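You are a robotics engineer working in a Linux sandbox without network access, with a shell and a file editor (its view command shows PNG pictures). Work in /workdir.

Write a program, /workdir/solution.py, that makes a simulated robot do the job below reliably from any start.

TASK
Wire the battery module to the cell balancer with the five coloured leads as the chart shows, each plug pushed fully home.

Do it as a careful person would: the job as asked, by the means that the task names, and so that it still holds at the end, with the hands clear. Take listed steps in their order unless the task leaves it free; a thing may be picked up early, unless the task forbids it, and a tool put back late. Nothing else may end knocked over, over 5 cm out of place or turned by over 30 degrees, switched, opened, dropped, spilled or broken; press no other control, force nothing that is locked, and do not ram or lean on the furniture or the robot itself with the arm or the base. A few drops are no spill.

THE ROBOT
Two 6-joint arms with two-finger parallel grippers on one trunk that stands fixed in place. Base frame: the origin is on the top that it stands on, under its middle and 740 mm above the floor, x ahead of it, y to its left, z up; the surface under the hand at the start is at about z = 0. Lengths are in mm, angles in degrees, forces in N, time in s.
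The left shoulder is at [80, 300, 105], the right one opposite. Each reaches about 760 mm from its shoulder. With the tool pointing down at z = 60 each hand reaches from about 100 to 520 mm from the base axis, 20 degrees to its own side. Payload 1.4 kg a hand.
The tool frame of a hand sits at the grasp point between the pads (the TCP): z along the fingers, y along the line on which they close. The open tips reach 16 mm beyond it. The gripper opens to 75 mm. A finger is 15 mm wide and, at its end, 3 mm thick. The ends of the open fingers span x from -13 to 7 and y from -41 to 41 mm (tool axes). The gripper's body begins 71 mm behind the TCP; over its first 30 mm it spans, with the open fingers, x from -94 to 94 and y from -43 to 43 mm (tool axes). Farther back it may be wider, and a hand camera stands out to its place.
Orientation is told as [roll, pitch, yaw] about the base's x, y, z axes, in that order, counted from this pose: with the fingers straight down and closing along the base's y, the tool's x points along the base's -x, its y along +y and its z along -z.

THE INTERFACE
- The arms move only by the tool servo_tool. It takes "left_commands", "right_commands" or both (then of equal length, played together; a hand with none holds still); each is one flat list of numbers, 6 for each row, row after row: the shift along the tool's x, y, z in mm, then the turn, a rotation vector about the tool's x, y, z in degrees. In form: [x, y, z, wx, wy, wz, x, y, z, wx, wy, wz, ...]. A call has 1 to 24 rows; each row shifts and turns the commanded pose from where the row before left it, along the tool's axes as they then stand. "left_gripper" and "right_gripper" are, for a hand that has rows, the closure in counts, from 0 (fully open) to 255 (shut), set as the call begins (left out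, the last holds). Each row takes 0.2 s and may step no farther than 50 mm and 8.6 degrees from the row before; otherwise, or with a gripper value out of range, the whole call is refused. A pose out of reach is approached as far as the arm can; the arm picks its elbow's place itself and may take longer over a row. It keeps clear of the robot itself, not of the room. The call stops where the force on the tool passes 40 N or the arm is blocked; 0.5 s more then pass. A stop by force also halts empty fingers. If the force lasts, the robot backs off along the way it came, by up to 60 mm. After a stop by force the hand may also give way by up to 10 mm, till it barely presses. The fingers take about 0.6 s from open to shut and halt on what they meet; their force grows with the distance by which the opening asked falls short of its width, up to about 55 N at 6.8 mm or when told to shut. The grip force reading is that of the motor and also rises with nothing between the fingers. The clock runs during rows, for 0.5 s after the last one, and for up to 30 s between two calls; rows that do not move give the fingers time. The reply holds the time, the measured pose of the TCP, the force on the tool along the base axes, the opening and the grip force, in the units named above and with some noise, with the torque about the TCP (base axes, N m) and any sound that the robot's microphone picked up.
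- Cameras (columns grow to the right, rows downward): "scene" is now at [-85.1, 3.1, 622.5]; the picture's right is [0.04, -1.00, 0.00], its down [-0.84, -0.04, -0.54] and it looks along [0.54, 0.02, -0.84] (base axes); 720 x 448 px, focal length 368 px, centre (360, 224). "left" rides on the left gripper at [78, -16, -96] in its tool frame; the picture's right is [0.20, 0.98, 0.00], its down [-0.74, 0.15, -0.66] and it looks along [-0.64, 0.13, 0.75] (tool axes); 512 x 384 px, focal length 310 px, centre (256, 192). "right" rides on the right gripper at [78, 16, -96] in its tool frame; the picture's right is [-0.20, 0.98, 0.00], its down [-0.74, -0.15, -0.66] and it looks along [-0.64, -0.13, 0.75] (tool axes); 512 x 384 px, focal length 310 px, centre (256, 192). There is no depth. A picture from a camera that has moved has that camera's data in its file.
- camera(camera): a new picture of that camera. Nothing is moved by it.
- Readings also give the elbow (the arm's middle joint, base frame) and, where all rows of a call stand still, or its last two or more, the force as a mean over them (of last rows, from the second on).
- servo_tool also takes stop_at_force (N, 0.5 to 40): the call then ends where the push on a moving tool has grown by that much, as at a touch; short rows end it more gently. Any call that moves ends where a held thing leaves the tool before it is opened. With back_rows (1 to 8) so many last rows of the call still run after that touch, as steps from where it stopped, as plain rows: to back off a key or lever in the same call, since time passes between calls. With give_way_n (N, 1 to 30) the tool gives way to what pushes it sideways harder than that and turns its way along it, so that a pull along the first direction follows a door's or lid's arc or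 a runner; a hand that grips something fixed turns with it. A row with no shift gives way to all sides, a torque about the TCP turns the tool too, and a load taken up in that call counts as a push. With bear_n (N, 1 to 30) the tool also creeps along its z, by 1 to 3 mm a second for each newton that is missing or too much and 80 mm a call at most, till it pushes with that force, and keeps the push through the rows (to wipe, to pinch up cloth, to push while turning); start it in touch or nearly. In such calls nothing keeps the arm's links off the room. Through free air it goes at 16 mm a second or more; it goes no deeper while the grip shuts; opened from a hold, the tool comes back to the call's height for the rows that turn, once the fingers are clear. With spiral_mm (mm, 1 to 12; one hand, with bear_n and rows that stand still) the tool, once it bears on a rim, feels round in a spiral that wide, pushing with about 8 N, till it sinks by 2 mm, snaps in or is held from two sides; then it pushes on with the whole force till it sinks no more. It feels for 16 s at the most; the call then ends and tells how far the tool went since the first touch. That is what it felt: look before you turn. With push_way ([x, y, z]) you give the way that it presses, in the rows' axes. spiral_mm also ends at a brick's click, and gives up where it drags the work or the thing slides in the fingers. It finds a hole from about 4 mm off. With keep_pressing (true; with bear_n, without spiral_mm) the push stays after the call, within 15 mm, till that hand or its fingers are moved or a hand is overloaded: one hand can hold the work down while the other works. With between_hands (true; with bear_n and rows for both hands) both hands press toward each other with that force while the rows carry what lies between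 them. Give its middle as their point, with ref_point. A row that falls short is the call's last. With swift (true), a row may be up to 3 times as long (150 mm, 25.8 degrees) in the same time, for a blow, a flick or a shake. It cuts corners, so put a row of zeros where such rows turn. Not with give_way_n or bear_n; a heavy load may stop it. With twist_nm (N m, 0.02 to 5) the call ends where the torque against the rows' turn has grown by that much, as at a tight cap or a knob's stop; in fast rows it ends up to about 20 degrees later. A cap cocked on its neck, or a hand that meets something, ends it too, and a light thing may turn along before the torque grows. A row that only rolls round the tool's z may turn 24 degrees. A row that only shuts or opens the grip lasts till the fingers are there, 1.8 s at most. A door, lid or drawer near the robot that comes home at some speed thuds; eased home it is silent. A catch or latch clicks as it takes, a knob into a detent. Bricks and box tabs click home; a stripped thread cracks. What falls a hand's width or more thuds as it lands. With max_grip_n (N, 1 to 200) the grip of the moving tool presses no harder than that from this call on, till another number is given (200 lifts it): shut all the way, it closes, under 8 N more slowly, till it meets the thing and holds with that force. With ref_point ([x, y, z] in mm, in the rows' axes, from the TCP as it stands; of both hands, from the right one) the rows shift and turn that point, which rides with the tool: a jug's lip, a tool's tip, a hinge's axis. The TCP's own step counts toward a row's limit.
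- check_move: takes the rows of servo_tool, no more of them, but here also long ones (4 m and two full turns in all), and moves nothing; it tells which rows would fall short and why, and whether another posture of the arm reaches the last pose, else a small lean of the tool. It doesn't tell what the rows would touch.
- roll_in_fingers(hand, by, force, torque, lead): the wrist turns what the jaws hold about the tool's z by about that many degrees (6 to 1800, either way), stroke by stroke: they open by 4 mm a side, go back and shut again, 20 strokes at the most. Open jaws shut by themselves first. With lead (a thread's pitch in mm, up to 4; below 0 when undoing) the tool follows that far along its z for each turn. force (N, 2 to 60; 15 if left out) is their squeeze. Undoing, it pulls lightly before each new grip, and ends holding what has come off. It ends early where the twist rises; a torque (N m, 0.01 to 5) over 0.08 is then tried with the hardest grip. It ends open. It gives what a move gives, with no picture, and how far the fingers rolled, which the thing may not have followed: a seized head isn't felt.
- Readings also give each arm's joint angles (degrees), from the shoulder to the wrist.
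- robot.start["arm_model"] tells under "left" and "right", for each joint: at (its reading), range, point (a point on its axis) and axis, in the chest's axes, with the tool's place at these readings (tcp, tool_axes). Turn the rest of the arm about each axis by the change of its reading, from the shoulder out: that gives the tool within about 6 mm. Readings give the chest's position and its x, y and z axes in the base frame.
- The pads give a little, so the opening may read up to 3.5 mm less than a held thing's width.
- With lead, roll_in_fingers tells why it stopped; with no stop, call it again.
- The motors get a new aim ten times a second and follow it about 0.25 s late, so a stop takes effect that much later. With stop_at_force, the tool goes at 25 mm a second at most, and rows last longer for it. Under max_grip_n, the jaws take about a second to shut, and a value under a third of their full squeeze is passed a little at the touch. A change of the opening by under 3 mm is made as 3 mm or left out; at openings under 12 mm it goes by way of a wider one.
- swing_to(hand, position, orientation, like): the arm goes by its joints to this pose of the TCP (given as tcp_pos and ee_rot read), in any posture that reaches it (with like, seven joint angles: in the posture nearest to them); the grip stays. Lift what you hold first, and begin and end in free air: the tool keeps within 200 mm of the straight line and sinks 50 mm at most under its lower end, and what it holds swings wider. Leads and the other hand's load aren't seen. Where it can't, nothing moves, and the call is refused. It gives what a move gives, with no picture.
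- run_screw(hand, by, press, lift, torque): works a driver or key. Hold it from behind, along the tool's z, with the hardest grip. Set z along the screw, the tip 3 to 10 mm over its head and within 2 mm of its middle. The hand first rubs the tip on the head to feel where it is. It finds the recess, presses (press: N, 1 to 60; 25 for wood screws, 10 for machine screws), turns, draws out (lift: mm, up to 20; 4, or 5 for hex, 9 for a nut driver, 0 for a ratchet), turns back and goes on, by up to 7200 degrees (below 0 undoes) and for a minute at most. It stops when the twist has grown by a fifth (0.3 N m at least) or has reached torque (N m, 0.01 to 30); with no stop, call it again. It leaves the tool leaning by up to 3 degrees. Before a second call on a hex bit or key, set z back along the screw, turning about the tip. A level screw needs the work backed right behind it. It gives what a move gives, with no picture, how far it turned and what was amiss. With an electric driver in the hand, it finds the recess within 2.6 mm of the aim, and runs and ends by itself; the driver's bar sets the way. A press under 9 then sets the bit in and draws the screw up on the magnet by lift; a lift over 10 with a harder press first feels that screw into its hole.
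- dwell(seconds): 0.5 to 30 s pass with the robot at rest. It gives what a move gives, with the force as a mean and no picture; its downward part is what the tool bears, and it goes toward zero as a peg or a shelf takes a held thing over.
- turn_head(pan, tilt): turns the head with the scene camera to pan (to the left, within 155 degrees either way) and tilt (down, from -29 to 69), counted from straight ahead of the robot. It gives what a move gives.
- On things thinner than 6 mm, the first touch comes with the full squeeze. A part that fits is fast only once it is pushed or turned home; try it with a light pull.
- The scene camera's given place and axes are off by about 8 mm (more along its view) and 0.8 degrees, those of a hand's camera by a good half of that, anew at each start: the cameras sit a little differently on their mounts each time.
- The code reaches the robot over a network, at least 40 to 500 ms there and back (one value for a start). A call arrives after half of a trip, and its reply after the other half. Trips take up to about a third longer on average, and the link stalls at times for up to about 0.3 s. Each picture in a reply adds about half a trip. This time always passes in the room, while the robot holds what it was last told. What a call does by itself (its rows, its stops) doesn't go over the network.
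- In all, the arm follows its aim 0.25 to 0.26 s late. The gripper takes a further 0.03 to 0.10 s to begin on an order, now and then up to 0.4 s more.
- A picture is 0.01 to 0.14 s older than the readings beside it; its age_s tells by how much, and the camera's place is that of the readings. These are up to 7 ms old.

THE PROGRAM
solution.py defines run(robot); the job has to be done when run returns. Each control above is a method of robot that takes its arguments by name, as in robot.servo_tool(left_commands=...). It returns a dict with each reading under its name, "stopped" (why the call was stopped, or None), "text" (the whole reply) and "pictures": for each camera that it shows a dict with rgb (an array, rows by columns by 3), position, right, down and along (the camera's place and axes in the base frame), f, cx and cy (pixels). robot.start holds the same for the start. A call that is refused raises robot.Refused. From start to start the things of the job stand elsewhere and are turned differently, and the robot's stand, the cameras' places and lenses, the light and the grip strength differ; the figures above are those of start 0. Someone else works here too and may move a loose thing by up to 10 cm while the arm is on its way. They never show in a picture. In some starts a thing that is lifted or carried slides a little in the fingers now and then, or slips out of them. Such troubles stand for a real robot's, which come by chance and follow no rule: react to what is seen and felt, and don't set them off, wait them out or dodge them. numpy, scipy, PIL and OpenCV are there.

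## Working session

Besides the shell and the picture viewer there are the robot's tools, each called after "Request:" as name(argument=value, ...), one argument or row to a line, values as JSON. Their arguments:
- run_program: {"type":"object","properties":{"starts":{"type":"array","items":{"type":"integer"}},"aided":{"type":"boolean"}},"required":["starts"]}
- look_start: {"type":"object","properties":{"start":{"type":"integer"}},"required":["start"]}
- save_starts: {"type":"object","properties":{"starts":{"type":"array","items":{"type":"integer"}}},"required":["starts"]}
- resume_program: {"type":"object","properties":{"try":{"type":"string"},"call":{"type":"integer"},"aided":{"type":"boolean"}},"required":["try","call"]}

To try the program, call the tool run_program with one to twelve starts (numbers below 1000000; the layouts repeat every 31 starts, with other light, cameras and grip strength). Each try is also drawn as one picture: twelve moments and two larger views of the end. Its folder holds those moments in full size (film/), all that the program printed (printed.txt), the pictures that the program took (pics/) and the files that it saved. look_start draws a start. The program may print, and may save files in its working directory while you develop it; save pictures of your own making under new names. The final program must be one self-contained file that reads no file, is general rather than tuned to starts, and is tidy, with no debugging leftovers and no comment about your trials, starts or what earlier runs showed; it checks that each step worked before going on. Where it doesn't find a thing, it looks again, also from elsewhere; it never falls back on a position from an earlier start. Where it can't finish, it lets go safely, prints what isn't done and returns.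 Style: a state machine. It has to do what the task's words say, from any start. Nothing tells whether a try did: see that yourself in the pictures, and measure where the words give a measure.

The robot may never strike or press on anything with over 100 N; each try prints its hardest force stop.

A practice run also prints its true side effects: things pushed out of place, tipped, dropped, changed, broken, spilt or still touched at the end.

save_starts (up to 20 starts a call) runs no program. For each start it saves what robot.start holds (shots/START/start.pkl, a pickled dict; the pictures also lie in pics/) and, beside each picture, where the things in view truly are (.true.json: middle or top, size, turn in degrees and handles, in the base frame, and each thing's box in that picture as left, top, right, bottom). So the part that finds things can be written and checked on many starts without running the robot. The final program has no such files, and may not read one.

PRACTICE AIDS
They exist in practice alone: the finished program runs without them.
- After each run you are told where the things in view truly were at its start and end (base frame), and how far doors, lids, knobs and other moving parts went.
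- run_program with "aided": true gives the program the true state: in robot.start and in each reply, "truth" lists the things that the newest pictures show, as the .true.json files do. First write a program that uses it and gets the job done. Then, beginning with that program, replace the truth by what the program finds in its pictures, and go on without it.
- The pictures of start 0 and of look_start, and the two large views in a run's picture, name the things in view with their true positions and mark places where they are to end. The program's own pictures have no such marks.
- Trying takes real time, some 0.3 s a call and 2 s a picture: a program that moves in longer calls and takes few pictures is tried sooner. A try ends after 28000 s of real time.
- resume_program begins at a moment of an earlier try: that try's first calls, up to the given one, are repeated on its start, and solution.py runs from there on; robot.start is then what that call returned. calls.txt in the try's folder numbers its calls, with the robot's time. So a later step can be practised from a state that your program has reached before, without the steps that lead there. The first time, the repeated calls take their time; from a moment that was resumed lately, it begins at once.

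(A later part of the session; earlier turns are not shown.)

```bash
cd /workdir && cat src/c_*.py && cat src/d_*.py && grep -n "def project" -B6 -A5 src/b_sight.py
```

```text
class World:
    """What is known about the cameras, the true places of the hands, the boxes and the plug at hand."""
    PLUG_LYING = (8, 6, 0.6, 0, 0.03, 0.15)
    PLUG_HELD = (1.2, 0.15, 0.8, 0, 0.025, 0.005)

    def __init__(self, robot):
        self.robot, self.belief = robot, Belief()
        self.chains = {hand: Chain(robot.start, hand) for hand in HANDS}
        self.readings = robot.start
        self.mounts = {hand: inv(self.read_pose(hand)) @ self.given_pose(robot.start["pictures"][hand]) for hand in HANDS}
        self.last_seen_from = {hand: self.joints(hand) for hand in HANDS}
        self.belief.reset("scene eye", [7, 7, 12] + [0.014] * 3)
        for hand in HANDS:
            self.belief.reset(hand + " joints", radians([1.5, 1.2, 1.2, 2, 2, 2]))
            self.belief.reset(hand + " eye", [4, 4, 5] + [0.007] * 3)
        self.seated = {name: set() for name in BOXES}
        self.plug_colour, self.plug_base, self.holder = None, np.eye(4), None

    @staticmethod
    def given_pose(picture):
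        axes = np.transpose([picture[key] for key in ("right", "down", "along")])
        return pose(picture["position"], Rotation.from_matrix(axes).as_matrix())

    def read_pose(self, hand):
        attitude = Rotation.from_euler("xyz", self.readings[hand + "_ee_rot"], degrees=True).as_matrix()
        return pose(self.readings[hand + "_tcp_pos"], attitude @ tool_attitude(0))

    def joints(self, hand, tool=None):
        rough = radians(self.readings[hand + "_joint angles"])[Chain.JOINTS]
        fine = self.chains[hand].solve(self.read_pose(hand) if tool is None else tool, rough, -0.1)
        return rough if fine is None else fine

    def tool(self, hand, q=None):
        """The true pose of a tool at these joint readings, or at the present ones."""
        return self.chains[hand].forward((self.joints(hand) if q is None else q) + self.belief[hand + " joints"])

    def width(self, hand):
        return self.readings[hand + "_width"]

    def box(self, name):
        return upright(*self.belief[name])

    def boxes(self):
        return {name: self.box(name) for name in BOXES if name in self.belief.slots}

    def socket(self, name, row):
        return self.box(name) @ socket_in_box(row)

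    def plug(self):
        """The plug at hand: in the base frame while it lies, in the tool frame while it is held."""
        return self.plug_base @ nudge(self.belief["plug"])

    def expect_plug(self, colour, frame, holder=None):
        self.plug_colour, self.plug_base, self.holder = colour, frame, holder
        self.belief.reset("plug", self.PLUG_HELD if holder else self.PLUG_LYING)

    def scene_view(self, picture=None):
        picture = picture or self.robot.camera(camera="scene")["pictures"]["scene"]
        given, belief = self.given_pose(picture), self.belief
        belief.reset("sway", [1.5] * 3 + [0.002] * 3)
        view = View(picture, ["scene eye", "sway"], lambda: given @ nudge(belief["scene eye"] + belief["sway"]))
        for hand in HANDS:
            self.cover_arm(view, hand)
        self.cover_fixtures(view)
        return view

    def cover_arm(self, view, hand):
        q = self.joints(hand) + self.belief[hand + " joints"]
        tool, points, _ = self.chains[hand].links(q)
        corners = grid(*[(-42, 42)] * 3)
        for a, b in itertools.pairwise(points):
            view.cover(np.vstack([a + corners, b + corners]))
        view.cover(hand_points(hand, self.width(hand)), tool)

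    def hand_view(self, hand):
        picture = self.robot.camera(camera=hand)["pictures"][hand]
        belief, mount = self.belief, self.mounts[hand]
        q = self.joints(hand, self.given_pose(picture) @ inv(mount))
        belief.loosen(hand + " joints", 0.006 * np.sqrt(np.abs(q - self.last_seen_from[hand]) + 0.01))
        self.last_seen_from[hand] = q
        belief.reset("sway", [0.15] * 3 + [0.0007] * 3)

        def tool():
            return self.tool(hand, q)

        view = View(picture, [hand + " joints", hand + " eye", "sway"],
                    lambda: tool() @ mount @ nudge(belief[hand + " eye"] + belief["sway"]), tool)
        for side in (-1, 1):
            points = finger_points(self.width(hand), side)
            view.cover(points[:5].reshape(-1, 3), tool())
            view.cover(points[4:].reshape(-1, 3), tool())
        view.cover(body_points(), tool())
        self.cover_arm(view, HANDS[1 - HANDS.index(hand)])
        self.cover_fixtures(view)
        if self.holder == hand:
            self.fit_held_plug(view)
            view.cover(plug_points(), tool() @ self.plug(), 1)
        return view

    def fit_fingers(self, hand):
        """Find how a camera sits on its mount from the open fingers in its picture."""
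        view, fingers = self.hand_view(hand), finger_outline(self.width(hand))
        return Fit(self.belief, view, fingers, view.tool, []).run(0.55)

    def seated_plugs(self):
        return [self.socket(name, row) for name, rows in self.seated.items() for row in rows]

    def cover_fixtures(self, view):
        for plate, place in PLATES:
            view.cover(grid(*np.transpose(box_bounds(plate))), upright(*place, 0), 6)
        for frame in self.seated_plugs():
            view.cover(plug_points(0), frame, 1)

    def fit_box(self, view, name):
        frame, eye = self.box(name), view.camera()[:3, 3]
        outline = face_outline(BOXES[name], set(ROWS) - self.seated[name])
        visible = view.shows(outline.points, frame) & (apply(inv(frame), eye)[0] < -0.3 * norm(eye - frame[:3, 3]))
        for other, place in self.boxes().items():
            if other != name:
                visible &= ~hidden_by_box(BOXES[other], place, eye, apply(frame, outline.points), 1)
        return visible.sum() >= 50 and Fit(self.belief, view, selected(outline, visible), lambda: self.box(name), [name]).run(0.45)

    def find_box(self, view, name):
        """Follow a box where it is believed to be, else search the whole picture for it."""
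        if name in self.belief.slots and self.fit_box(view, name):
            return True
        place = search_box(view, BOXES[name])
        if place is None:
            return False
        self.belief.reset(name, (8, 8, 0.06), place)
        return self.fit_box(view, name)

    def fit_plug(self, view, frame, wanted, least_hits):
        """Fit the plug at hand. Gloss and blur change how thick it looks, so its girth is fitted too."""
        belief = self.belief
        belief.reset("girth", [0.04])
        outline = plug_outline(self.plug_colour, apply(inv(frame()), view.camera()[:3, 3]))
        return Fit(belief, view, selected(outline, wanted(outline)), lambda: frame() * (1 + belief["girth"] * np.array([0, 1, 1, 0])),
                   ["plug", "girth"]).run(least_hits)

    def fit_lying_plug(self, view):
        return self.fit_plug(view, self.plug, lambda outline: view.shows(outline.points, self.plug()), 0.55)

    def fit_held_plug(self, view):
        def frame():
            return view.tool() @ self.plug()

        return self.fit_plug(view, frame, lambda outline: np.abs(view.trace(outline, frame())[1][:, 1]) > 0.6, 0.55)

# ---------------------------------------------------------------- motion

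SHUT = 255


class Setback(Exception):
    """A step did not work."""


def closure_for(width):
    return int(round((74.9 - width) * 3.39))


class Arm:
    """One arm. Its joints are springs with friction: each trails its aim by some slack, and bends under load."""
    SLACK = radians([0.25, 0.47, 0.55, 0.7, 0.48, 0.3])
    STIFFNESS = 1000.0 * np.array([80, 80, 80, 10, 10, 10])
    MOST_BEND = radians(27)
    LEAST_ELBOW, LEAST_REACH = radians(18), 260
    DETOURS = ((45, 0), (90, 0), (0, 170), (45, 170), (100, 190))
    ROW_SHIFT, ROW_TURN, ROWS_PER_CALL = 45, radians(8), 24

    def __init__(self, world, hand):
        self.world, self.hand, self.chain = world, hand, world.chains[hand]
        self.side = 1 if hand == "left" else -1
        self.aim, self.slack, self.way = self.joints(), self.SLACK.copy(), np.zeros(6)
        self.heard_snap = False

    def joints(self):
        return self.world.joints(self.hand)

    def tool(self, q=None):
        return self.world.tool(self.hand, q)

    def width(self):
        return self.world.width(self.hand)

    def solve(self, target, seed=None, margin=radians(1.5)):
        return self.chain.solve(target, seed, margin, self.world.belief[self.hand + " joints"])

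    def parked(self):
        bearing = self.side * radians(55)
        return self.solve(upright(60, self.side * 300, bearing) @ pose((230, 0, 170), tool_attitude(radians(25))))

    def clearance(self, q, width):
        """The least gap between the hand, with what it holds, and the boxes, their plugs or the robot's own stand."""
        points = hand_points(self.hand, round(width))
        if self.world.holder == self.hand:
            points = np.vstack([points, apply(self.world.plug(), plug_points())])
        points = apply(self.tool(q), points)
        gaps = [box_gap(BOXES[name], frame, points).min() for name, frame in self.world.boxes().items()]
        gaps += [box_gap(plate, upright(*place, 0), points).min() for plate, place in PLATES]
        for frame in self.world.seated_plugs():
            local = apply(inv(frame), points)
            gaps.append(norm(local - np.outer(np.clip(local[:, 0], -BARREL, 0), X), axis=1).min() - PLUG_RADIUS + 3)
        return min(gaps + [(norm(points[:, None, :2] - POSTS, axis=-1) - POST_RADII).min()])

    def reaches(self, target, width, gap=6):
        """A posture for a pose that is well within reach and clear of things, or None."""
        q = self.solve(target, margin=radians(4))
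        return q if q is not None and q[2] > self.LEAST_ELBOW and self.clearance(q, width) > gap else None

    def rows_between(self, a, b):
        step = inv(self.chain.forward(a)) @ self.chain.forward(b)
        return max(norm(step[:3, 3]) / self.ROW_SHIFT, norm(turn_of(step[:3, :3])) / self.ROW_TURN)

    def line(self, a, b):
        """Joint angles that ease the tool from one posture to another, straight except where that leads too near the shoulder."""
        axis = self.chain.points[0] * (1, 1, 0)
        start, end = (self.tool(q)[:3, 3] - axis for q in (a, b))
        least = min(self.LEAST_REACH, norm(start[:2]), norm(end[:2]))
        path = []
        for share in np.linspace(0, 1, int(1.6 * self.rows_between(a, b)) + 3)[1:-1]:
            share = share * share * (3 - 2 * share)
            q, place = a + share * (b - a), start + share * (end - start)
            place[:2] *= max(1, least / norm(place[:2]))
            even = self.solve(pose(axis + place, self.tool(q)[:3, :3]), q, 0)
            path.append(q if even is None else even)
        return path + [b]

    def raised(self, tool, rise, seed=None):
        """A pose above the given one, drawn toward the shoulder as far as the arm's length asks for."""
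        homeward = (self.chain.points[0] - tool[:3, 3]) * (1, 1, 0)
        for length in (0, 15, 30, 50):
            target = shifted(tool, rise * Z + length * homeward / norm(homeward))
            q = self.solve(target, self.joints() if seed is None else seed)
            if q is not None and q[2] > self.LEAST_ELBOW:
                break
        return target

    def path(self, stops):
        return [q for a, b in itertools.pairwise([self.joints()] + stops) for q in self.line(a, b)]

    def detours(self, q):
        """Ways out of a posture, by rising and drawing back from the boxes, each with its length."""
        tool, back = self.tool(q), -self.world.box("balancer")[:3, 0]
        yield 0, []
        for length, height in self.DETOURS:
            place = self.raised(shifted(tool, length * back), max(height - tool[2, 3], 0), q)
            via = self.solve(place, q)
            if via is not None and distance(place, tool) > 10:
                yield distance(place, tool), [via]

    def route(self, goal, width):
        """A path to the goal: the shortest that keeps well clear of things, else the one that keeps clearest."""
        ends = (self.joints(), goal)
        gaps = [self.clearance(q, width) for q in ends]
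        best, widest = None, min(gaps + [4]) - 3
        for (_, first), (_, last) in sorted(itertools.product(*map(self.detours, ends)), key=lambda pair: pair[0][0] + pair[1][0]):
            path = self.path(first + last + [goal])
            along = np.linspace(0, len(path) - 1, len(path))
            wanted = np.minimum(18, np.minimum(gaps[0] - 2 + 1.5 * along, gaps[1] - 2 + 1.5 * along[::-1]))
            met = np.array([self.clearance(q, width) for q in path])
            if all(met > wanted):
                return path
            if met.min() > widest:
                best, widest = path, met.min()
        if best is None:
            raise Setback("there is no clear way")
        return best

    def send(self, aims, closure=None):
        """Command a row of aims, then rest for a moment. Tells whether the robot played it all."""
        rows = []
        for a, b in itertools.pairwise([self.aim] + aims):
            frames = [self.chain.forward(q) for q in np.linspace(a, b, int(1.05 * self.rows_between(a, b)) + 2)]
            steps = [inv(here) @ there for here, there in itertools.pairwise(frames)]
            rows += [np.r_[step[:3, 3], np.degrees(turn_of(step[:3, :3]))] for step in steps]
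            self.aim = b
        rows.append(np.zeros(6))
        for first in range(0, len(rows), self.ROWS_PER_CALL):
            order = {self.hand + "_commands": np.ravel(rows[first:first + self.ROWS_PER_CALL]).tolist()}
            if closure is not None:
                order[self.hand + "_gripper"] = closure
            reply = self.world.readings = self.world.robot.servo_tool(**order)
            self.heard_snap |= "snap" in str(reply.get("heard"))
            if reply["stopped"] or "out of reach" in reply["text"]:
                self.aim, self.way = self.joints(), np.zeros(6)
                return False
        return True

    def follow(self, path, closure=None, load=0.0, free=True):
        """Move along a path, leading each joint by its slack; in free air, learn from where the joints end up."""
        mark, way_before = self.joints(), self.way
        lead, aims = self.aim - mark if free else self.way * self.slack, []
        for q in path:
            moves = np.abs(q - mark) > radians(0.06)
            self.way, mark = np.where(moves, np.sign(q - mark), self.way), np.where(moves, q, mark)
            lead = np.where(moves, self.way * self.slack, lead)
            aims.append(q + lead + load)
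        if not self.send(aims, closure):
            raise Setback("the arm was stopped")
        if free:
            short = path[-1] - self.joints()
            turned = (self.way * way_before < 0) & (len(path) < 4)
            self.slack = np.clip(self.slack + 0.2 * turned * self.way * short, 0.6 * self.SLACK, 1.5 * self.SLACK)
            self.aim = self.aim - short + np.clip(0.4 * short, -radians(0.15), radians(0.15))

    def near(self, target, seed=None):
        q = self.solve(target, self.joints() if seed is None else seed, 0)
        if q is None:
            raise Setback("a pose is out of reach")
        return q

    def move(self, *targets, closure=None, free=True):
        self.follow(self.path([self.near(target) for target in targets]), closure, free=free)

    def travel(self, goal, width=None):
        self.follow(self.route(goal, width or self.width()), width and closure_for(width))

    def settle(self, target, tolerance):
        for _ in range(3):
            self.move(target)
            if distance(self.tool(), target) < tolerance:
                break

    def grip(self, closure):
        self.send([self.aim] * 3, closure)

    def bend(self, q, force, point):
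        """How far the joints' aims have to lie ahead for a point of the tool to push with this force."""
        return self.chain.jacobian(q + self.world.belief[self.hand + " joints"], point)[:3].T @ force / self.STIFFNESS

    def share_allowed(self, q, bend):
        """How many times a bend fits into what the joints can take."""
        room = np.where(bend > 0, self.chain.limits[:, 1] - q, q - self.chain.limits[:, 0]) - radians(2)
        return (np.clip(room, 0, self.MOST_BEND) / (np.abs(bend) + 1e-9)).min()

    def strength(self, q, way, point):
        """The greatest force with which a point of the tool can push that way."""
        return self.share_allowed(q, self.bend(q, way, point))

    def push(self, target, force, point):
        """Hold the tool at a pose while a point of it pushes. Tells whether that went without a stop."""
        q, now = self.near(target), self.joints()
        bend = q + self.way * self.slack + self.bend(q, force, point) - now
        return self.send([now + bend * min(1, self.share_allowed(now, bend))])

    def relax(self):
        self.send([self.joints()])
        self.way = np.zeros(6)


136-    def likeness(self, name):
137-        """How much each pixel looks like a surface of that colour, from 0 to 1."""
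138-        channel, zero, one = {"green": ("green", 0.2, 0.4), "white": ("white", -0.1, 0.25),
139-                              "blue": ("blue", 0, 0.4), "black": ("light", -0.2, -0.5)}[name]
140-        return ramp(self.channels[channel], zero, one)
141-
142:    def project(self, points, frame=np.eye(4)):
143-        local = apply(inv(self.camera()) @ frame, points)
144-        return np.where(local[..., 2:] > 1, local[..., :2] / np.maximum(local[..., 2:], 1) * self.focal + self.centre, -99)
145-
146-    def cover(self, points, frame=np.eye(4), margin=3):
147-        """Mark the convex hull of some points as hiding what lies behind it."""
```

```bash
cd /workdir && cat src/e_job.py
```

```text
# ---------------------------------------------------------------- job

PITCH, STEEP_PITCH = radians([45, 10])
PICK_WIDTH, RELEASE_WIDTH, DRAW_WIDTH, HELD_WIDTH = 23, 19, 32, 10.8
CARRY_HEIGHT, STANDOFF = 75, 16
PICK_LEANS, PUSH_LEANS = radians([0, 6, -6, 12, -12]), radians([0, 15, -15, 30, -30, 42, -42])
HELD = inv(grip_on_plug(PITCH)) @ pose(-1.7 * Z)
ENOUGH_FORCE = 32
# Poses from which to look at a lying plug: the tool's pitch in degrees, and how far back and up from the grip.
GLANCES = ((25, 25, 60), (25, 50, 70), (35, 30, 55), (25, 25, 100), (44, 35, 45), (25, 25, 130), (35, 0, 110))
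# Places from which to look over the table: the hand, and the box and the distance to the left of its middle.
LOOKOUTS = (("right", "balancer", -170), ("left", "module", 170), ("right", "balancer", 40), ("left", "module", -40))
# Aims for the pin, aside and up from the middle of the hole.
ENTRY_TRIALS = ((0, 0.3), (0, 0.3), (0, 2.2), (0, -1.6), (1.8, 1.2), (-1.8, -0.6), (-1.8, 1.2), (1.8, -0.6),
                (0, 4), (0, -3.5), (3.5, 0.3), (-3.5, 0.3))
# Forces with which to feel for the hole, each with the least depth that the pin then reads if it is in.
PROBES, DEPTH_ON_RIM = ((4, 2.5), (10, 6), (15, 9.5)), 1
# Pushes along the socket, aside and up.
PUSHES = ((20, 0, 0), (24, 0, 0), (27, 0, 0), (30, 0, 0), (32, 0, 0), (5, 0, 0), (31, 0, -3), (31, 3, 0), (31, -3, 0), (31, 0, 3))

# A plug on the table, and the top view that shows it.
Loose = namedtuple("Loose", "colour place top")
# Plugging: take the plug that lies at `place` with this grip, and push it into a box with the hand leaning.
Plugging = namedtuple("Plugging", "cost colour place hand grip glance box lean")
# Pressing: take a new hold of a plug that sticks in its socket, and push it home.
Pressing = namedtuple("Pressing", "cost colour place hand box lean")
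# Drawing: take hold of a lead at `place` and lay that part of it down at `goal`.
Drawing = namedtuple("Drawing", "cost colour place hand grip goal")


def cheapest(tasks):
    return min(tasks, key=lambda task: task.cost, default=None)


class Planner:
    """Works out which plug to take next, with which hand and how."""

    def __init__(self, world, arms, rows):
        self.world, self.arms, self.rows = world, arms, rows
        self.stuck, self.failures, self.phantoms = [], [], []

    def open_boxes(self, colour):
        return [name for name in BOXES if self.rows[colour] not in self.world.seated[name]]

    def plugged_boxes(self, colour):
        return [name for name in BOXES if name not in self.open_boxes(colour)]

    def socket(self, colour, box):
        return self.world.socket(box, self.rows[colour])

    def failures_at(self, place):
        return [failed for failed in self.failures if distance(failed.place, place) < 20]

    def penalty(self, hand, place):
        return sum(400 + 400 * (failed.hand == hand) for failed in self.failures_at(place))

    def likeliest(self, colour, sightings):
        """The loose plugs of a colour, from left to right, among sightings from several pictures."""
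        kept, phantoms = [], [place for name, place in self.phantoms if name == colour]
        for sighting, top in sorted(sightings, key=lambda pair: -pair[0].merit):
            if all(distance(sighting.frame, place) > 22 for place in [plug.place for plug in kept] + phantoms):
                kept.append(Loose(colour, sighting.frame, top))
        leftward = self.world.box("balancer")[:3, 1]
        return sorted(kept[:len(self.open_boxes(colour))], key=lambda plug: -plug.place[:3, 3] @ leftward)

    # ---- the order of work

    def overhang(self, colour, boxes):
        """Points of a lead that hang over the table when it is plugged into one box or both."""
        knots = [apply(self.socket(colour, box), -np.outer(lengths, X)) for box, lengths in zip(boxes, ((37, 147), (147, 37)))]
        if len(boxes) == 1:
            return np.linspace(*knots[0], 15)
        share = np.linspace(0, 1, 40)[:, None]
        return sum(math.comb(3, k) * share ** k * (1 - share) ** (3 - k) * knot for k, knot in enumerate(np.vstack(knots)))

    def cover(self, colour, boxes, plug):
        """How much a plugged lead is in the way of taking a plug, from 0 to 1."""
        if not boxes:
            return 0
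        offsets = self.overhang(colour, boxes)[:, None] - apply(plug, grid(range(-40, PIN + 1, 6), 0, 0))
        return ramp(norm(offsets[..., :2], axis=-1).min(), 30, 10)

    def cover_now(self, colour, plug):
        return sum(self.cover(other, self.plugged_boxes(other), plug) for other in COLOURS if other != colour)

    def ordered(self, loose):
        """The loose plugs with the boxes they go to, first those that leave the fewest others under a hanging lead."""
        items = []
        for colour, plugs in loose.items():
            boxes = self.open_boxes(colour)
            if len(plugs) == 1:
                boxes.sort(key=lambda box: distance(self.socket(colour, box), plugs[0].place))
            items += zip(plugs, boxes)

        @functools.cache
        def cover(colour, boxes, number):
            plug = items[number][0]
            return (colour != plug.colour) * self.cover(colour, boxes, plug.place)

        @functools.cache
        def cost(number, left):
            plug, box = items[number]
            done = [(items[k][0].colour, items[k][1]) for k in range(len(items)) if k not in left]
            plugged = {colour: tuple(name for name in BOXES if (colour, name) in done or name in self.plugged_boxes(colour))
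                       for colour in COLOURS}
            half_done = sum(len(boxes) == 1 for colour, boxes in plugged.items() if colour != plug.colour)
            return (min(1, sum(cover(colour, boxes, number) for colour, boxes in plugged.items())) + 0.12 * half_done
                    + 1e-4 * len(left) * distance(plug.place, self.socket(plug.colour, box))
                    + min((cost(k, left - {number}) for k in left - {number}), default=0))

        everything = frozenset(range(len(items)))
        return [items[number] for number in sorted(everything, key=lambda number: cost(number, everything))]

    # ---- ways to do it

    def ways_to_push(self, arm, socket):
        """The leans in which a hand can plug this socket, each with its effort; a leaning wrist can push harder."""
        for lean in PUSH_LEANS:
            postures = [arm.reaches(shifted(socket @ pose(-back * X) @ rolled(lean) @ inv(HELD), rise * Z), RELEASE_WIDTH, 3)
                        for back, rise in ((0, 0), (PIN + STANDOFF, 0), (PIN + STANDOFF, CARRY_HEIGHT - SOCKET_HEIGHT))]
            if all(q is not None for q in postures):
                force = arm.strength(postures[0], socket[:3, 0], HELD[:3, 3])
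                yield 15 * max(ENOUGH_FORCE - force, 0) + 40 * abs(lean), lean

    def easiest_pushes(self, colour):
        return {(hand, box): push for hand, box in itertools.product(HANDS, self.open_boxes(colour))
                if (push := min(self.ways_to_push(self.arms[hand], self.socket(colour, box)), default=None))}

    @staticmethod
    def way_to_take(arm, plug):
        """A grip on a lying plug and a posture from which to look at it first, or None."""
        grips = (grip_on_plug(PITCH, lean, PICK_WIDTH) for lean in PICK_LEANS)
        grip = next((grip for grip in grips if arm.reaches(plug @ grip, PICK_WIDTH) is not None), None)
        for pitch, back, rise in GLANCES if grip is not None else ():
            glance = arm.reaches(shifted(plug @ pose(-back * X) @ grip_on_plug(radians(pitch)), rise * Z), PICK_WIDTH, 10)
            if glance is not None:
                return grip, glance
        return None

    def pluggings(self, plug, best_box, pushes):
        for hand, arm in self.arms.items():
            way = self.way_to_take(arm, plug.place)
            for box in [box for box in BOXES if way and (hand, box) in pushes]:
                socket, (effort, lean) = self.socket(plug.colour, box), pushes[hand, box]
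                cost = effort + 500 * (box != best_box) - 0.05 * arm.side * (plug.place[1, 3] + socket[1, 3])
                yield Plugging(cost + self.penalty(hand, plug.place), plug.colour, plug.place, hand, *way, box, lean)

    def task_for(self, plug, box, lead):
        """Plug it in; but if an end of its lead lies badly, draw that one clear first."""
        pushes = self.easiest_pushes(plug.colour)
        for end in lead:
            if len(self.failures_at(end.place)) >= 2 or not any(self.pluggings(end, box, pushes)):
                drawing = cheapest(self.drawings(end, pushes))
                if drawing and drawing.cost < 2000:
                    return drawing
        return cheapest(self.pluggings(plug, box, pushes))

    def pressing(self, colour, box):
        socket = self.socket(colour, box)
        tried = [(failed.hand, failed.lean) for failed in self.failures_at(socket) if isinstance(failed, Pressing)]
        return cheapest(Pressing(effort + 300 * tried.count((hand, lean)) + 60 * sum(hand == other for other, _ in tried),
                                 colour, socket, hand, box, lean)
                        for hand, arm in self.arms.items() for effort, lean in self.ways_to_push(arm, socket))

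    def open_places(self, plug, hands):
        """Places before the boxes where a plug could be laid down and taken up again, the best first."""
        balancer = self.world.box("balancer")
        anchors = [self.socket(plug.colour, box) for box in self.plugged_boxes(plug.colour)]
        aside = apply(inv(balancer), plug.place[:3, 3])[1]
        places = [balancer @ upright(-back, np.clip(aside, -190, 400) + shift, heading, PLUG_RADIUS)
                  for back in (50, 90, 130, 165) for shift in range(-160, 161, 40) for heading in radians([0, 30, -30])]

        def cost(place):
            turned = norm(turn_of(place[:3, :3].T @ plug.place[:3, :3]))
            clutter = plug.top.clutter(apply(place, grid(range(-60, 20, 5), range(-20, 21, 5), 0)))
            return distance(place, plug.place) + 60 * turned + 500 * clutter + 300 * self.cover_now(plug.colour, place)

        for place in sorted(places, key=cost):
            slack = all(distance(anchor @ pose(-BARREL * X), place @ pose(-BARREL * X)) < LEAD_SPAN - 50 for anchor in anchors)
            if slack and distance(place, plug.place) > 45 and any(self.way_to_take(self.arms[hand], place) for hand in hands):
                yield place

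    def drawings(self, plug, pushes):
        """Ways to move a plug to an open place, by its barrel or by its cable, with the fingers nearly upright."""
        holds = [plug.place] + [frame @ pose(-GRIP_PLACE * X) for frame in plug.top.trace(plug.colour, plug.place)[1::2]]
        grips = [upright(GRIP_PLACE, 0, flip) @ pose(-GRIP_PLACE * X) @ grip_on_plug(pitch)
                 for pitch in (STEEP_PITCH, 3 * STEEP_PITCH) for flip in (0, np.pi)]
        places = list(itertools.islice(self.open_places(plug, {hand for hand, _ in pushes}), 3))
        for (hand, arm), (number, hold), grip in itertools.product(self.arms.items(), enumerate(holds), grips):
            q = arm.reaches(hold @ grip, DRAW_WIDTH, 12)
            for rank, place in enumerate(places if q is not None else []):
                goal = place @ inv(plug.place) @ hold
                end = arm.reaches(goal @ grip, DRAW_WIDTH, 12)
                if end is not None and np.abs(end - q).max() < radians(170):
                    crowd = plug.top.clutter(apply(hold, grid(GRIP_PLACE + np.arange(-12, 13, 4), (-18, -14, -10, 10, 14, 18), 0)))
                    cost = 25 * number + 40 * rank + 600 * crowd + 300 * self.cover_now(plug.colour, hold) + 30 * norm(end - q)
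                    yield Drawing(cost + self.penalty(hand, hold) - 0.2 * arm.side * hold[1, 3], plug.colour, hold, hand, grip, goal)
                    break


class Job:
    """The state machine. Each state does one step, checks it, and returns the next state."""
    MOST_SETBACKS = 30

    def __init__(self, robot):
        self.robot, self.world = robot, World(robot)
        self.arms = {hand: Arm(self.world, hand) for hand in HANDS}
        self.planner, self.task, self.top, self.trouble, self.setbacks = None, None, None, None, 0

    def run(self):
        state = self.clear_view
        while state:
            try:
                state = state()
            except (Setback, self.robot.Refused) as trouble:
                print(f"{state.__name__}: {trouble}")
                self.trouble, self.setbacks = trouble, self.setbacks + 1
                state = self.recover if self.setbacks < self.MOST_SETBACKS + 4 else None
        self.report()

    @property
    def arm(self):
        return self.arms[self.task.hand]

    def socket(self):
        return self.planner.socket(self.task.colour, self.task.box)

    def report(self):
        missing = [(colour, name) for colour in COLOURS for name in (self.planner.open_boxes(colour) if self.planner else BOXES)]
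        missing += self.planner.stuck if self.planner else []
        print("Not done: " + ", ".join(f"{colour} lead to the {name}" for colour, name in missing) if missing else "All ten plugs are home.")

    def turn_head(self, pan, tilt):
        self.world.readings = self.robot.turn_head(pan=pan, tilt=tilt)

    def look(self, hand):
        """A picture from a hand, and the boxes that could be fitted in it."""
        view = self.world.hand_view(hand)
        return view, [name for name in BOXES if self.world.fit_box(view, name)]

    def go_and_look(self, hand, target):
        """Look from a pose; None if the hand can't get there."""
        arm = self.arms[hand]
        q = arm.reaches(target, PICK_WIDTH, 12)
        path = None if q is None else arm.route(q, PICK_WIDTH)
        if path is None:
            return None
        arm.follow(path, closure_for(PICK_WIDTH))
        view, _ = self.look(hand)
        return view

    def park(self, hand):
        arm = self.arms[hand]
        if np.abs(arm.joints() - arm.parked()).max() > radians(5):
            arm.travel(arm.parked())

    # ---- getting ready

    def clear_view(self):
        for hand, arm in self.arms.items():
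            x, y, _ = arm.tool()[:3, 3]
            raised = arm.solve(pose((x - 60, y, 165), tool_attitude(radians(25))))
            arm.follow(arm.path([raised, arm.parked()]))
            self.world.fit_fingers(hand)
        return self.study_bench

    def study_bench(self):
        for pan, tilt in ((0, 38), (-15, 34), (15, 42), (0, 28)):
            self.turn_head(pan, tilt)
            view = self.world.scene_view()
            if all([self.world.find_box(view, name) for name in ("balancer", "module")]):
                rows = read_chart(view, self.world.box("balancer"))
                if rows:
                    self.planner = Planner(self.world, self.arms, rows)
                    self.turn_head(0, 57)
                    return self.calibrate_hands
        print("The boxes or the chart could not be made out.")
        return None

    def calibrate_hands(self):
        for hand, name in zip(HANDS, BOXES):
            any(self.go_and_look(hand, self.world.box(name) @ pose((-back, 0, 100), tool_attitude(radians(35)))) for back in (110, 70))
            self.park(hand)
        return self.survey

    # ---- choosing the next plug

    def views_of_table(self):
        """Top views of the table: from the head, then from the hands, then from the head turned aside."""
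        world = self.world
        view = world.scene_view()
        world.fit_box(view, "balancer")
        if not world.find_box(view, "module"):
            raise Setback("the module isn't in sight")
        self.top = TopView(view, world.boxes(), (60, -560), (700, 560))
        yield self.top
        for hand, name, aside in LOOKOUTS:
            spot = world.box(name) @ pose((-40, aside, 0))
            view = self.go_and_look(hand, spot @ pose((-120, 0, 170), tool_attitude(0)))
            if view:
                top = TopView(view, world.boxes(), spot[:2, 3] - 200, spot[:2, 3] + 200)
                self.park(hand)
                yield top
        for pan in (35, -35):
            self.turn_head(pan, 57)
            view = world.scene_view()
            self.turn_head(0, 57)
            yield TopView(view, world.boxes(), (0, -700), (750, 700))

    def tasks(self):
        """Things to do, the best first: with leads of which all loose ends are seen, and after every view with the others too."""
        planner = self.planner
        sightings = {colour: [] for colour in COLOURS if planner.open_boxes(colour)}
        for top in self.views_of_table():
            yield from (planner.pressing(colour, box) for colour, box in planner.stuck)
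            for colour in sightings:
                sightings[colour] += [(sighting, top) for sighting in top.plugs(colour)]
            loose = {colour: planner.likeliest(colour, seen) for colour, seen in sightings.items()}
            order = planner.ordered(loose)
            for plug, box in order:
                lead = loose[plug.colour]
                if len(lead) == len(planner.open_boxes(plug.colour)):
                    yield planner.task_for(plug, box, lead)
        yield from (planner.task_for(plug, box, loose[plug.colour]) for plug, box in order)

    def survey(self):
        planner, self.task = self.planner, None
        if self.setbacks >= self.MOST_SETBACKS:
            return None
        if not planner.stuck and not any(map(planner.open_boxes, COLOURS)):
            return self.inspect
        self.task = next(filter(None, self.tasks()), None)
        if not self.task:
            planner.phantoms.clear()
            raise Setback("no plug can be taken")
        return {Plugging: self.approach, Pressing: self.regrip, Drawing: self.draw_clear}[type(self.task)]

    def draw_clear(self):
        arm, task = self.arm, self.task
        start, end = task.place @ task.grip, task.goal @ task.grip
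        arm.travel(arm.near(shifted(start, 45 * Z), arm.solve(start)), DRAW_WIDTH)
        arm.run_up(shifted(start, 20 * Z), -Z, FINGER_TIP)
        for rise in (8, -5):
            arm.creep(FINGER_TIP, shifted(start, rise * Z))
        arm.grip(SHUT)
        for q in arm.line(arm.near(shifted(start, 18 * Z)), arm.solve(shifted(end, 18 * Z)))[::2]:
            arm.follow([q], free=False)
            if distance(arm.tool(), arm.tool(q)) > 18:
                raise Setback("the lead is caught")
        arm.move(shifted(end, 2 * Z), free=False)
        self.planner.failures.append(task)
        return self.withdraw

    # ---- taking it

    def approach(self):
        arm, world, task = self.arm, self.world, self.task
        arm.travel(task.glance, PICK_WIDTH)
        view, _ = self.look(arm.hand)
        top = TopView(view, world.boxes(), task.place[:2, 3] - 110, task.place[:2, 3] + 110)
        near = [sighting.frame for sighting in top.plugs(task.colour)
                if np.all(np.abs(apply(inv(task.place), sighting.frame[:3, 3])) < (32, 20, 1)) and sighting.frame[:3, 0] @ task.place[:3, 0] > 0.8]
        if not near:
            self.planner.phantoms.append((task.colour, task.place))
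            raise Setback("the plug isn't where it was seen")
        world.expect_plug(task.colour, near[0], World.LYING)
        if not world.fit_loose_plug(view):
            raise Setback("the plug's outline isn't clear")
        return self.grasp

    def grasp(self):
        arm, world = self.arm, self.world

        def at_plug(rise):
            plug = world.plug()
            return shifted(upright(*plug[:2, 3], heading_of(plug), PLUG_RADIUS) @ self.task.grip, rise * Z)

        arm.run_up(at_plug(26), -Z, FINGER_TIP)
        view = world.hand_view(arm.hand)
        world.insist(lambda least_hits: world.fit_loose_plug(view, least_hits), "plug", World.NUDGED)
        for rise in (14, 3, -4):
            arm.creep(FINGER_TIP, at_plug(rise))
        self.close_on_plug()
        return self.carry

    def close_on_plug(self):
        along = (inv(self.arm.tool() @ HELD) @ self.world.plug())[0, 3]
        self.arm.grip(SHUT)
        self.check_hold()
        self.world.expect_plug(self.task.colour, HELD @ pose(along * X), World.HELD, self.arm.hand)

    def check_hold(self):
        if abs(self.arm.width() - HELD_WIDTH) > 1.2:
            raise Setback("the fingers don't have the barrel")

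    def carry(self):
        arm, world = self.arm, self.world
        plug, low = arm.tool() @ world.plug(), shifted(arm.tool(), 6 * Z)
        lengths = (42, 30, 20) if self.planner.cover_now(self.task.colour, plug) else ()
        backs = (shifted(low, -length * plug[:3, 0]) for length in lengths)
        back = next((back for back in backs if arm.reaches(back, HELD_WIDTH, 4) is not None), shifted(low, 15 * Z - 12 * plug[:3, 0]))
        arm.move(back, arm.raised(back, CARRY_HEIGHT - (back @ world.plug())[2, 3]))
        arm.travel(arm.solve(self.tool_at(-STANDOFF - 4, 0, CARRY_HEIGHT - SOCKET_HEIGHT)))
        self.look_at_socket()
        return self.enter

    # ---- plugging it in

    def tool_at(self, depth, aside=0.0, up=0.0):
        """The tool's pose with the pin's tip this deep in the socket."""
        return self.socket() @ pose((depth - PIN, aside, up)) @ rolled(self.task.lean) @ inv(self.world.plug())

    def pin(self):
        """The pin's tip in the tool frame."""
        return apply(self.world.plug(), PIN * X)

    def tip(self):
        """The pin's tip in the socket's frame."""
        return apply(inv(self.socket()) @ self.arm.tool(), self.pin())

    def push(self, depth, force, aside=0.0, up=0.0):
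        return self.arm.push(self.tool_at(depth, aside, up), self.socket()[:3, :3] @ force, self.world.plug()[:3, 3])

    def look_at_socket(self):
        world, box = self.world, self.task.box
        self.check_hold()
        view = world.hand_view(self.arm.hand)
        if not world.insist(lambda least_hits: world.fit_box(view, box, least_hits - 0.05), box, BOXES[box].light_face * np.array([6, 6, 0.05])):
            raise Setback("the socket isn't where it was seen")
        slip = inv(HELD) @ world.plug()
        if abs(slip[0, 3]) > 8 or abs(slip[2, 0]) > 0.2:
            raise Setback("the plug has slipped in the fingers")

    def enter(self):
        arm = self.arm
        arm.heard_snap = False
        for aim in ENTRY_TRIALS:
            arm.run_up(self.tool_at(-STANDOFF, *aim), self.socket()[:3, 0], self.pin())
            for depth in (-9, -4):
                self.look_at_socket()
                arm.creep(self.pin(), self.tool_at(depth, *aim))
            arm.creep(self.pin(), self.tool_at(0, *aim), self.tool_at(8, *aim))
            if self.feel_hole(aim):
                return self.push_home
        raise Setback("the pin didn't find the hole")

    def feel_hole(self, aim):
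        """Whether the pin is in: it sinks further as the push grows, or it won't come out. If not, it has been drawn back."""
        arm, depths = self.arm, []
        for force, least in PROBES:
            self.push(8 + force / 2, (force, 0, 0), *aim)
            depths.append(self.tip()[0])
            if depths[-1] < least and not arm.heard_snap:
                break
            if arm.heard_snap or len(depths) == len(PROBES):
                return True
        arm.relax()
        arm.move(self.tool_at(min(depths[0], 0) - 9, *self.tip()[1:]), free=False)
        if self.tip()[0] > depths[0] - 2:
            return True
        self.world.plug_base = self.world.plug_base @ pose(0.7 * np.clip(DEPTH_ON_RIM - depths[0], -5, 5) * X)
        return False

    def push_home(self):
        for force in PUSHES:
            if self.arm.heard_snap or not self.push(PIN + 3, force):
                break
        return self.let_go

    def let_go(self):
        arm, world, task = self.arm, self.world, self.task
        world.holder = None
        world.seated[task.box].add(self.planner.rows[task.colour])
        if not arm.heard_snap:
            print(f"The {task.colour} plug hasn't snapped into the {task.box} yet.")
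            self.planner.stuck.append((task.colour, task.box))
            self.planner.failures.append(task)
            self.setbacks += 1
        if task.box == "module":
            world.belief.loosen("module", (1.5, 1, 0.012))
        arm.relax()
        arm.relax()
        arm.grip(closure_for(RELEASE_WIDTH))
        inward, _, up = (self.socket() @ rolled(task.lean))[:3, :3].T
        off = shifted(arm.tool(), 20 * up - 6 * inward)
        arm.move(off, arm.raised(shifted(off, -20 * inward), 45))
        self.park(arm.hand)
        return self.survey

    def regrip(self):
        """Take a new hold of a plug that isn't home."""
        arm, world, task = self.arm, self.world, self.task

        def at_plug(rise, plug):
            return plug @ rolled(task.lean) @ pose(rise * Z) @ inv(HELD)

        arm.travel(arm.solve(at_plug(35, self.socket() @ pose(-25 * X))), PICK_WIDTH)
        view, _ = self.look(arm.hand)
        gap = world.plug_gap(view, task.colour, self.socket())
        if gap is None and self.planner.failures_at(task.place):
            self.unseat(task.colour, task.box)
        if gap is None:
            raise Setback("the plug can't be made out in its socket")
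        plug = self.socket() @ pose(-gap * X)
        arm.run_up(at_plug(20, plug), -(plug @ rolled(task.lean))[:3, 2], FINGER_TIP)
        for rise in (9, 0):
            arm.creep(FINGER_TIP, at_plug(rise, plug))
        self.close_on_plug()
        self.unseat(task.colour, task.box)
        arm.heard_snap = gap < 1
        self.push(PIN, (12, 0, 0))
        return self.push_home

    def unseat(self, colour, box):
        self.world.seated[box].discard(self.planner.rows[colour])
        self.planner.stuck = [other for other in self.planner.stuck if other != (colour, box)]

    def inspect(self):
        """Look at every plug once more, since work on one lead may have pulled at another."""
        world, planner = self.world, self.planner
        for hand, box in zip(HANDS, BOXES):
            gaps = {colour: [] for colour in COLOURS}
            for aside in (35, -35, 0):
                view = self.go_and_look(hand, world.box(box) @ pose((-45, aside, 135), tool_attitude(radians(10))))
                for colour in COLOURS if view else ():
                    gaps[colour].append(world.plug_gap(view, colour, planner.socket(colour, box)))
            self.park(hand)
            print(box, gaps)
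        return None

    # ---- getting out of trouble

    def recover(self):
        if not self.task:
            for hand in HANDS:
                self.arms[hand].relax()
                self.park(hand)
            return self.survey if self.planner else None
        self.planner.failures.append(self.task)
        self.arm.relax()
        if self.world.holder and self.arm.width() > 3:
            depth, *offset = self.tip()
            return self.let_go if depth > 5 and norm(offset) < 5 else self.set_down
        self.world.holder = None
        return self.withdraw

    def set_down(self):
        """Lay the plug on an open place or, if the hand is caught, back where it was."""
        arm, task = self.arm, self.task
        places = [] if isinstance(self.trouble, HeldBack) else self.planner.open_places(Loose(task.colour, task.place, self.top), [arm.hand])
        place = next(iter(places), task.place)
        spot = place @ (self.planner.way_to_take(arm, place) or [grip_on_plug(PITCH)])[0]
        try:
            if self.tip()[0] > -10:
                arm.move(shifted(arm.tool(), -15 * self.socket()[:3, 0]), free=False)
            arm.move(arm.raised(arm.tool(), max(CARRY_HEIGHT - arm.tool()[2, 3], 0)), free=False)
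            arm.travel(arm.solve(shifted(spot, 50 * Z)))
            arm.move(shifted(spot, 1 * Z), free=False)
        finally:
            self.world.holder = None
        return self.withdraw

    def withdraw(self):
        arm = self.arm
        arm.grip(closure_for(PICK_WIDTH))
        if arm.tool()[2, 3] < 90:
            arm.move(arm.raised(arm.tool(), 95 - arm.tool()[2, 3]))
        self.park(arm.hand)
        return self.survey


def run(robot):
    Job(robot).run()
```

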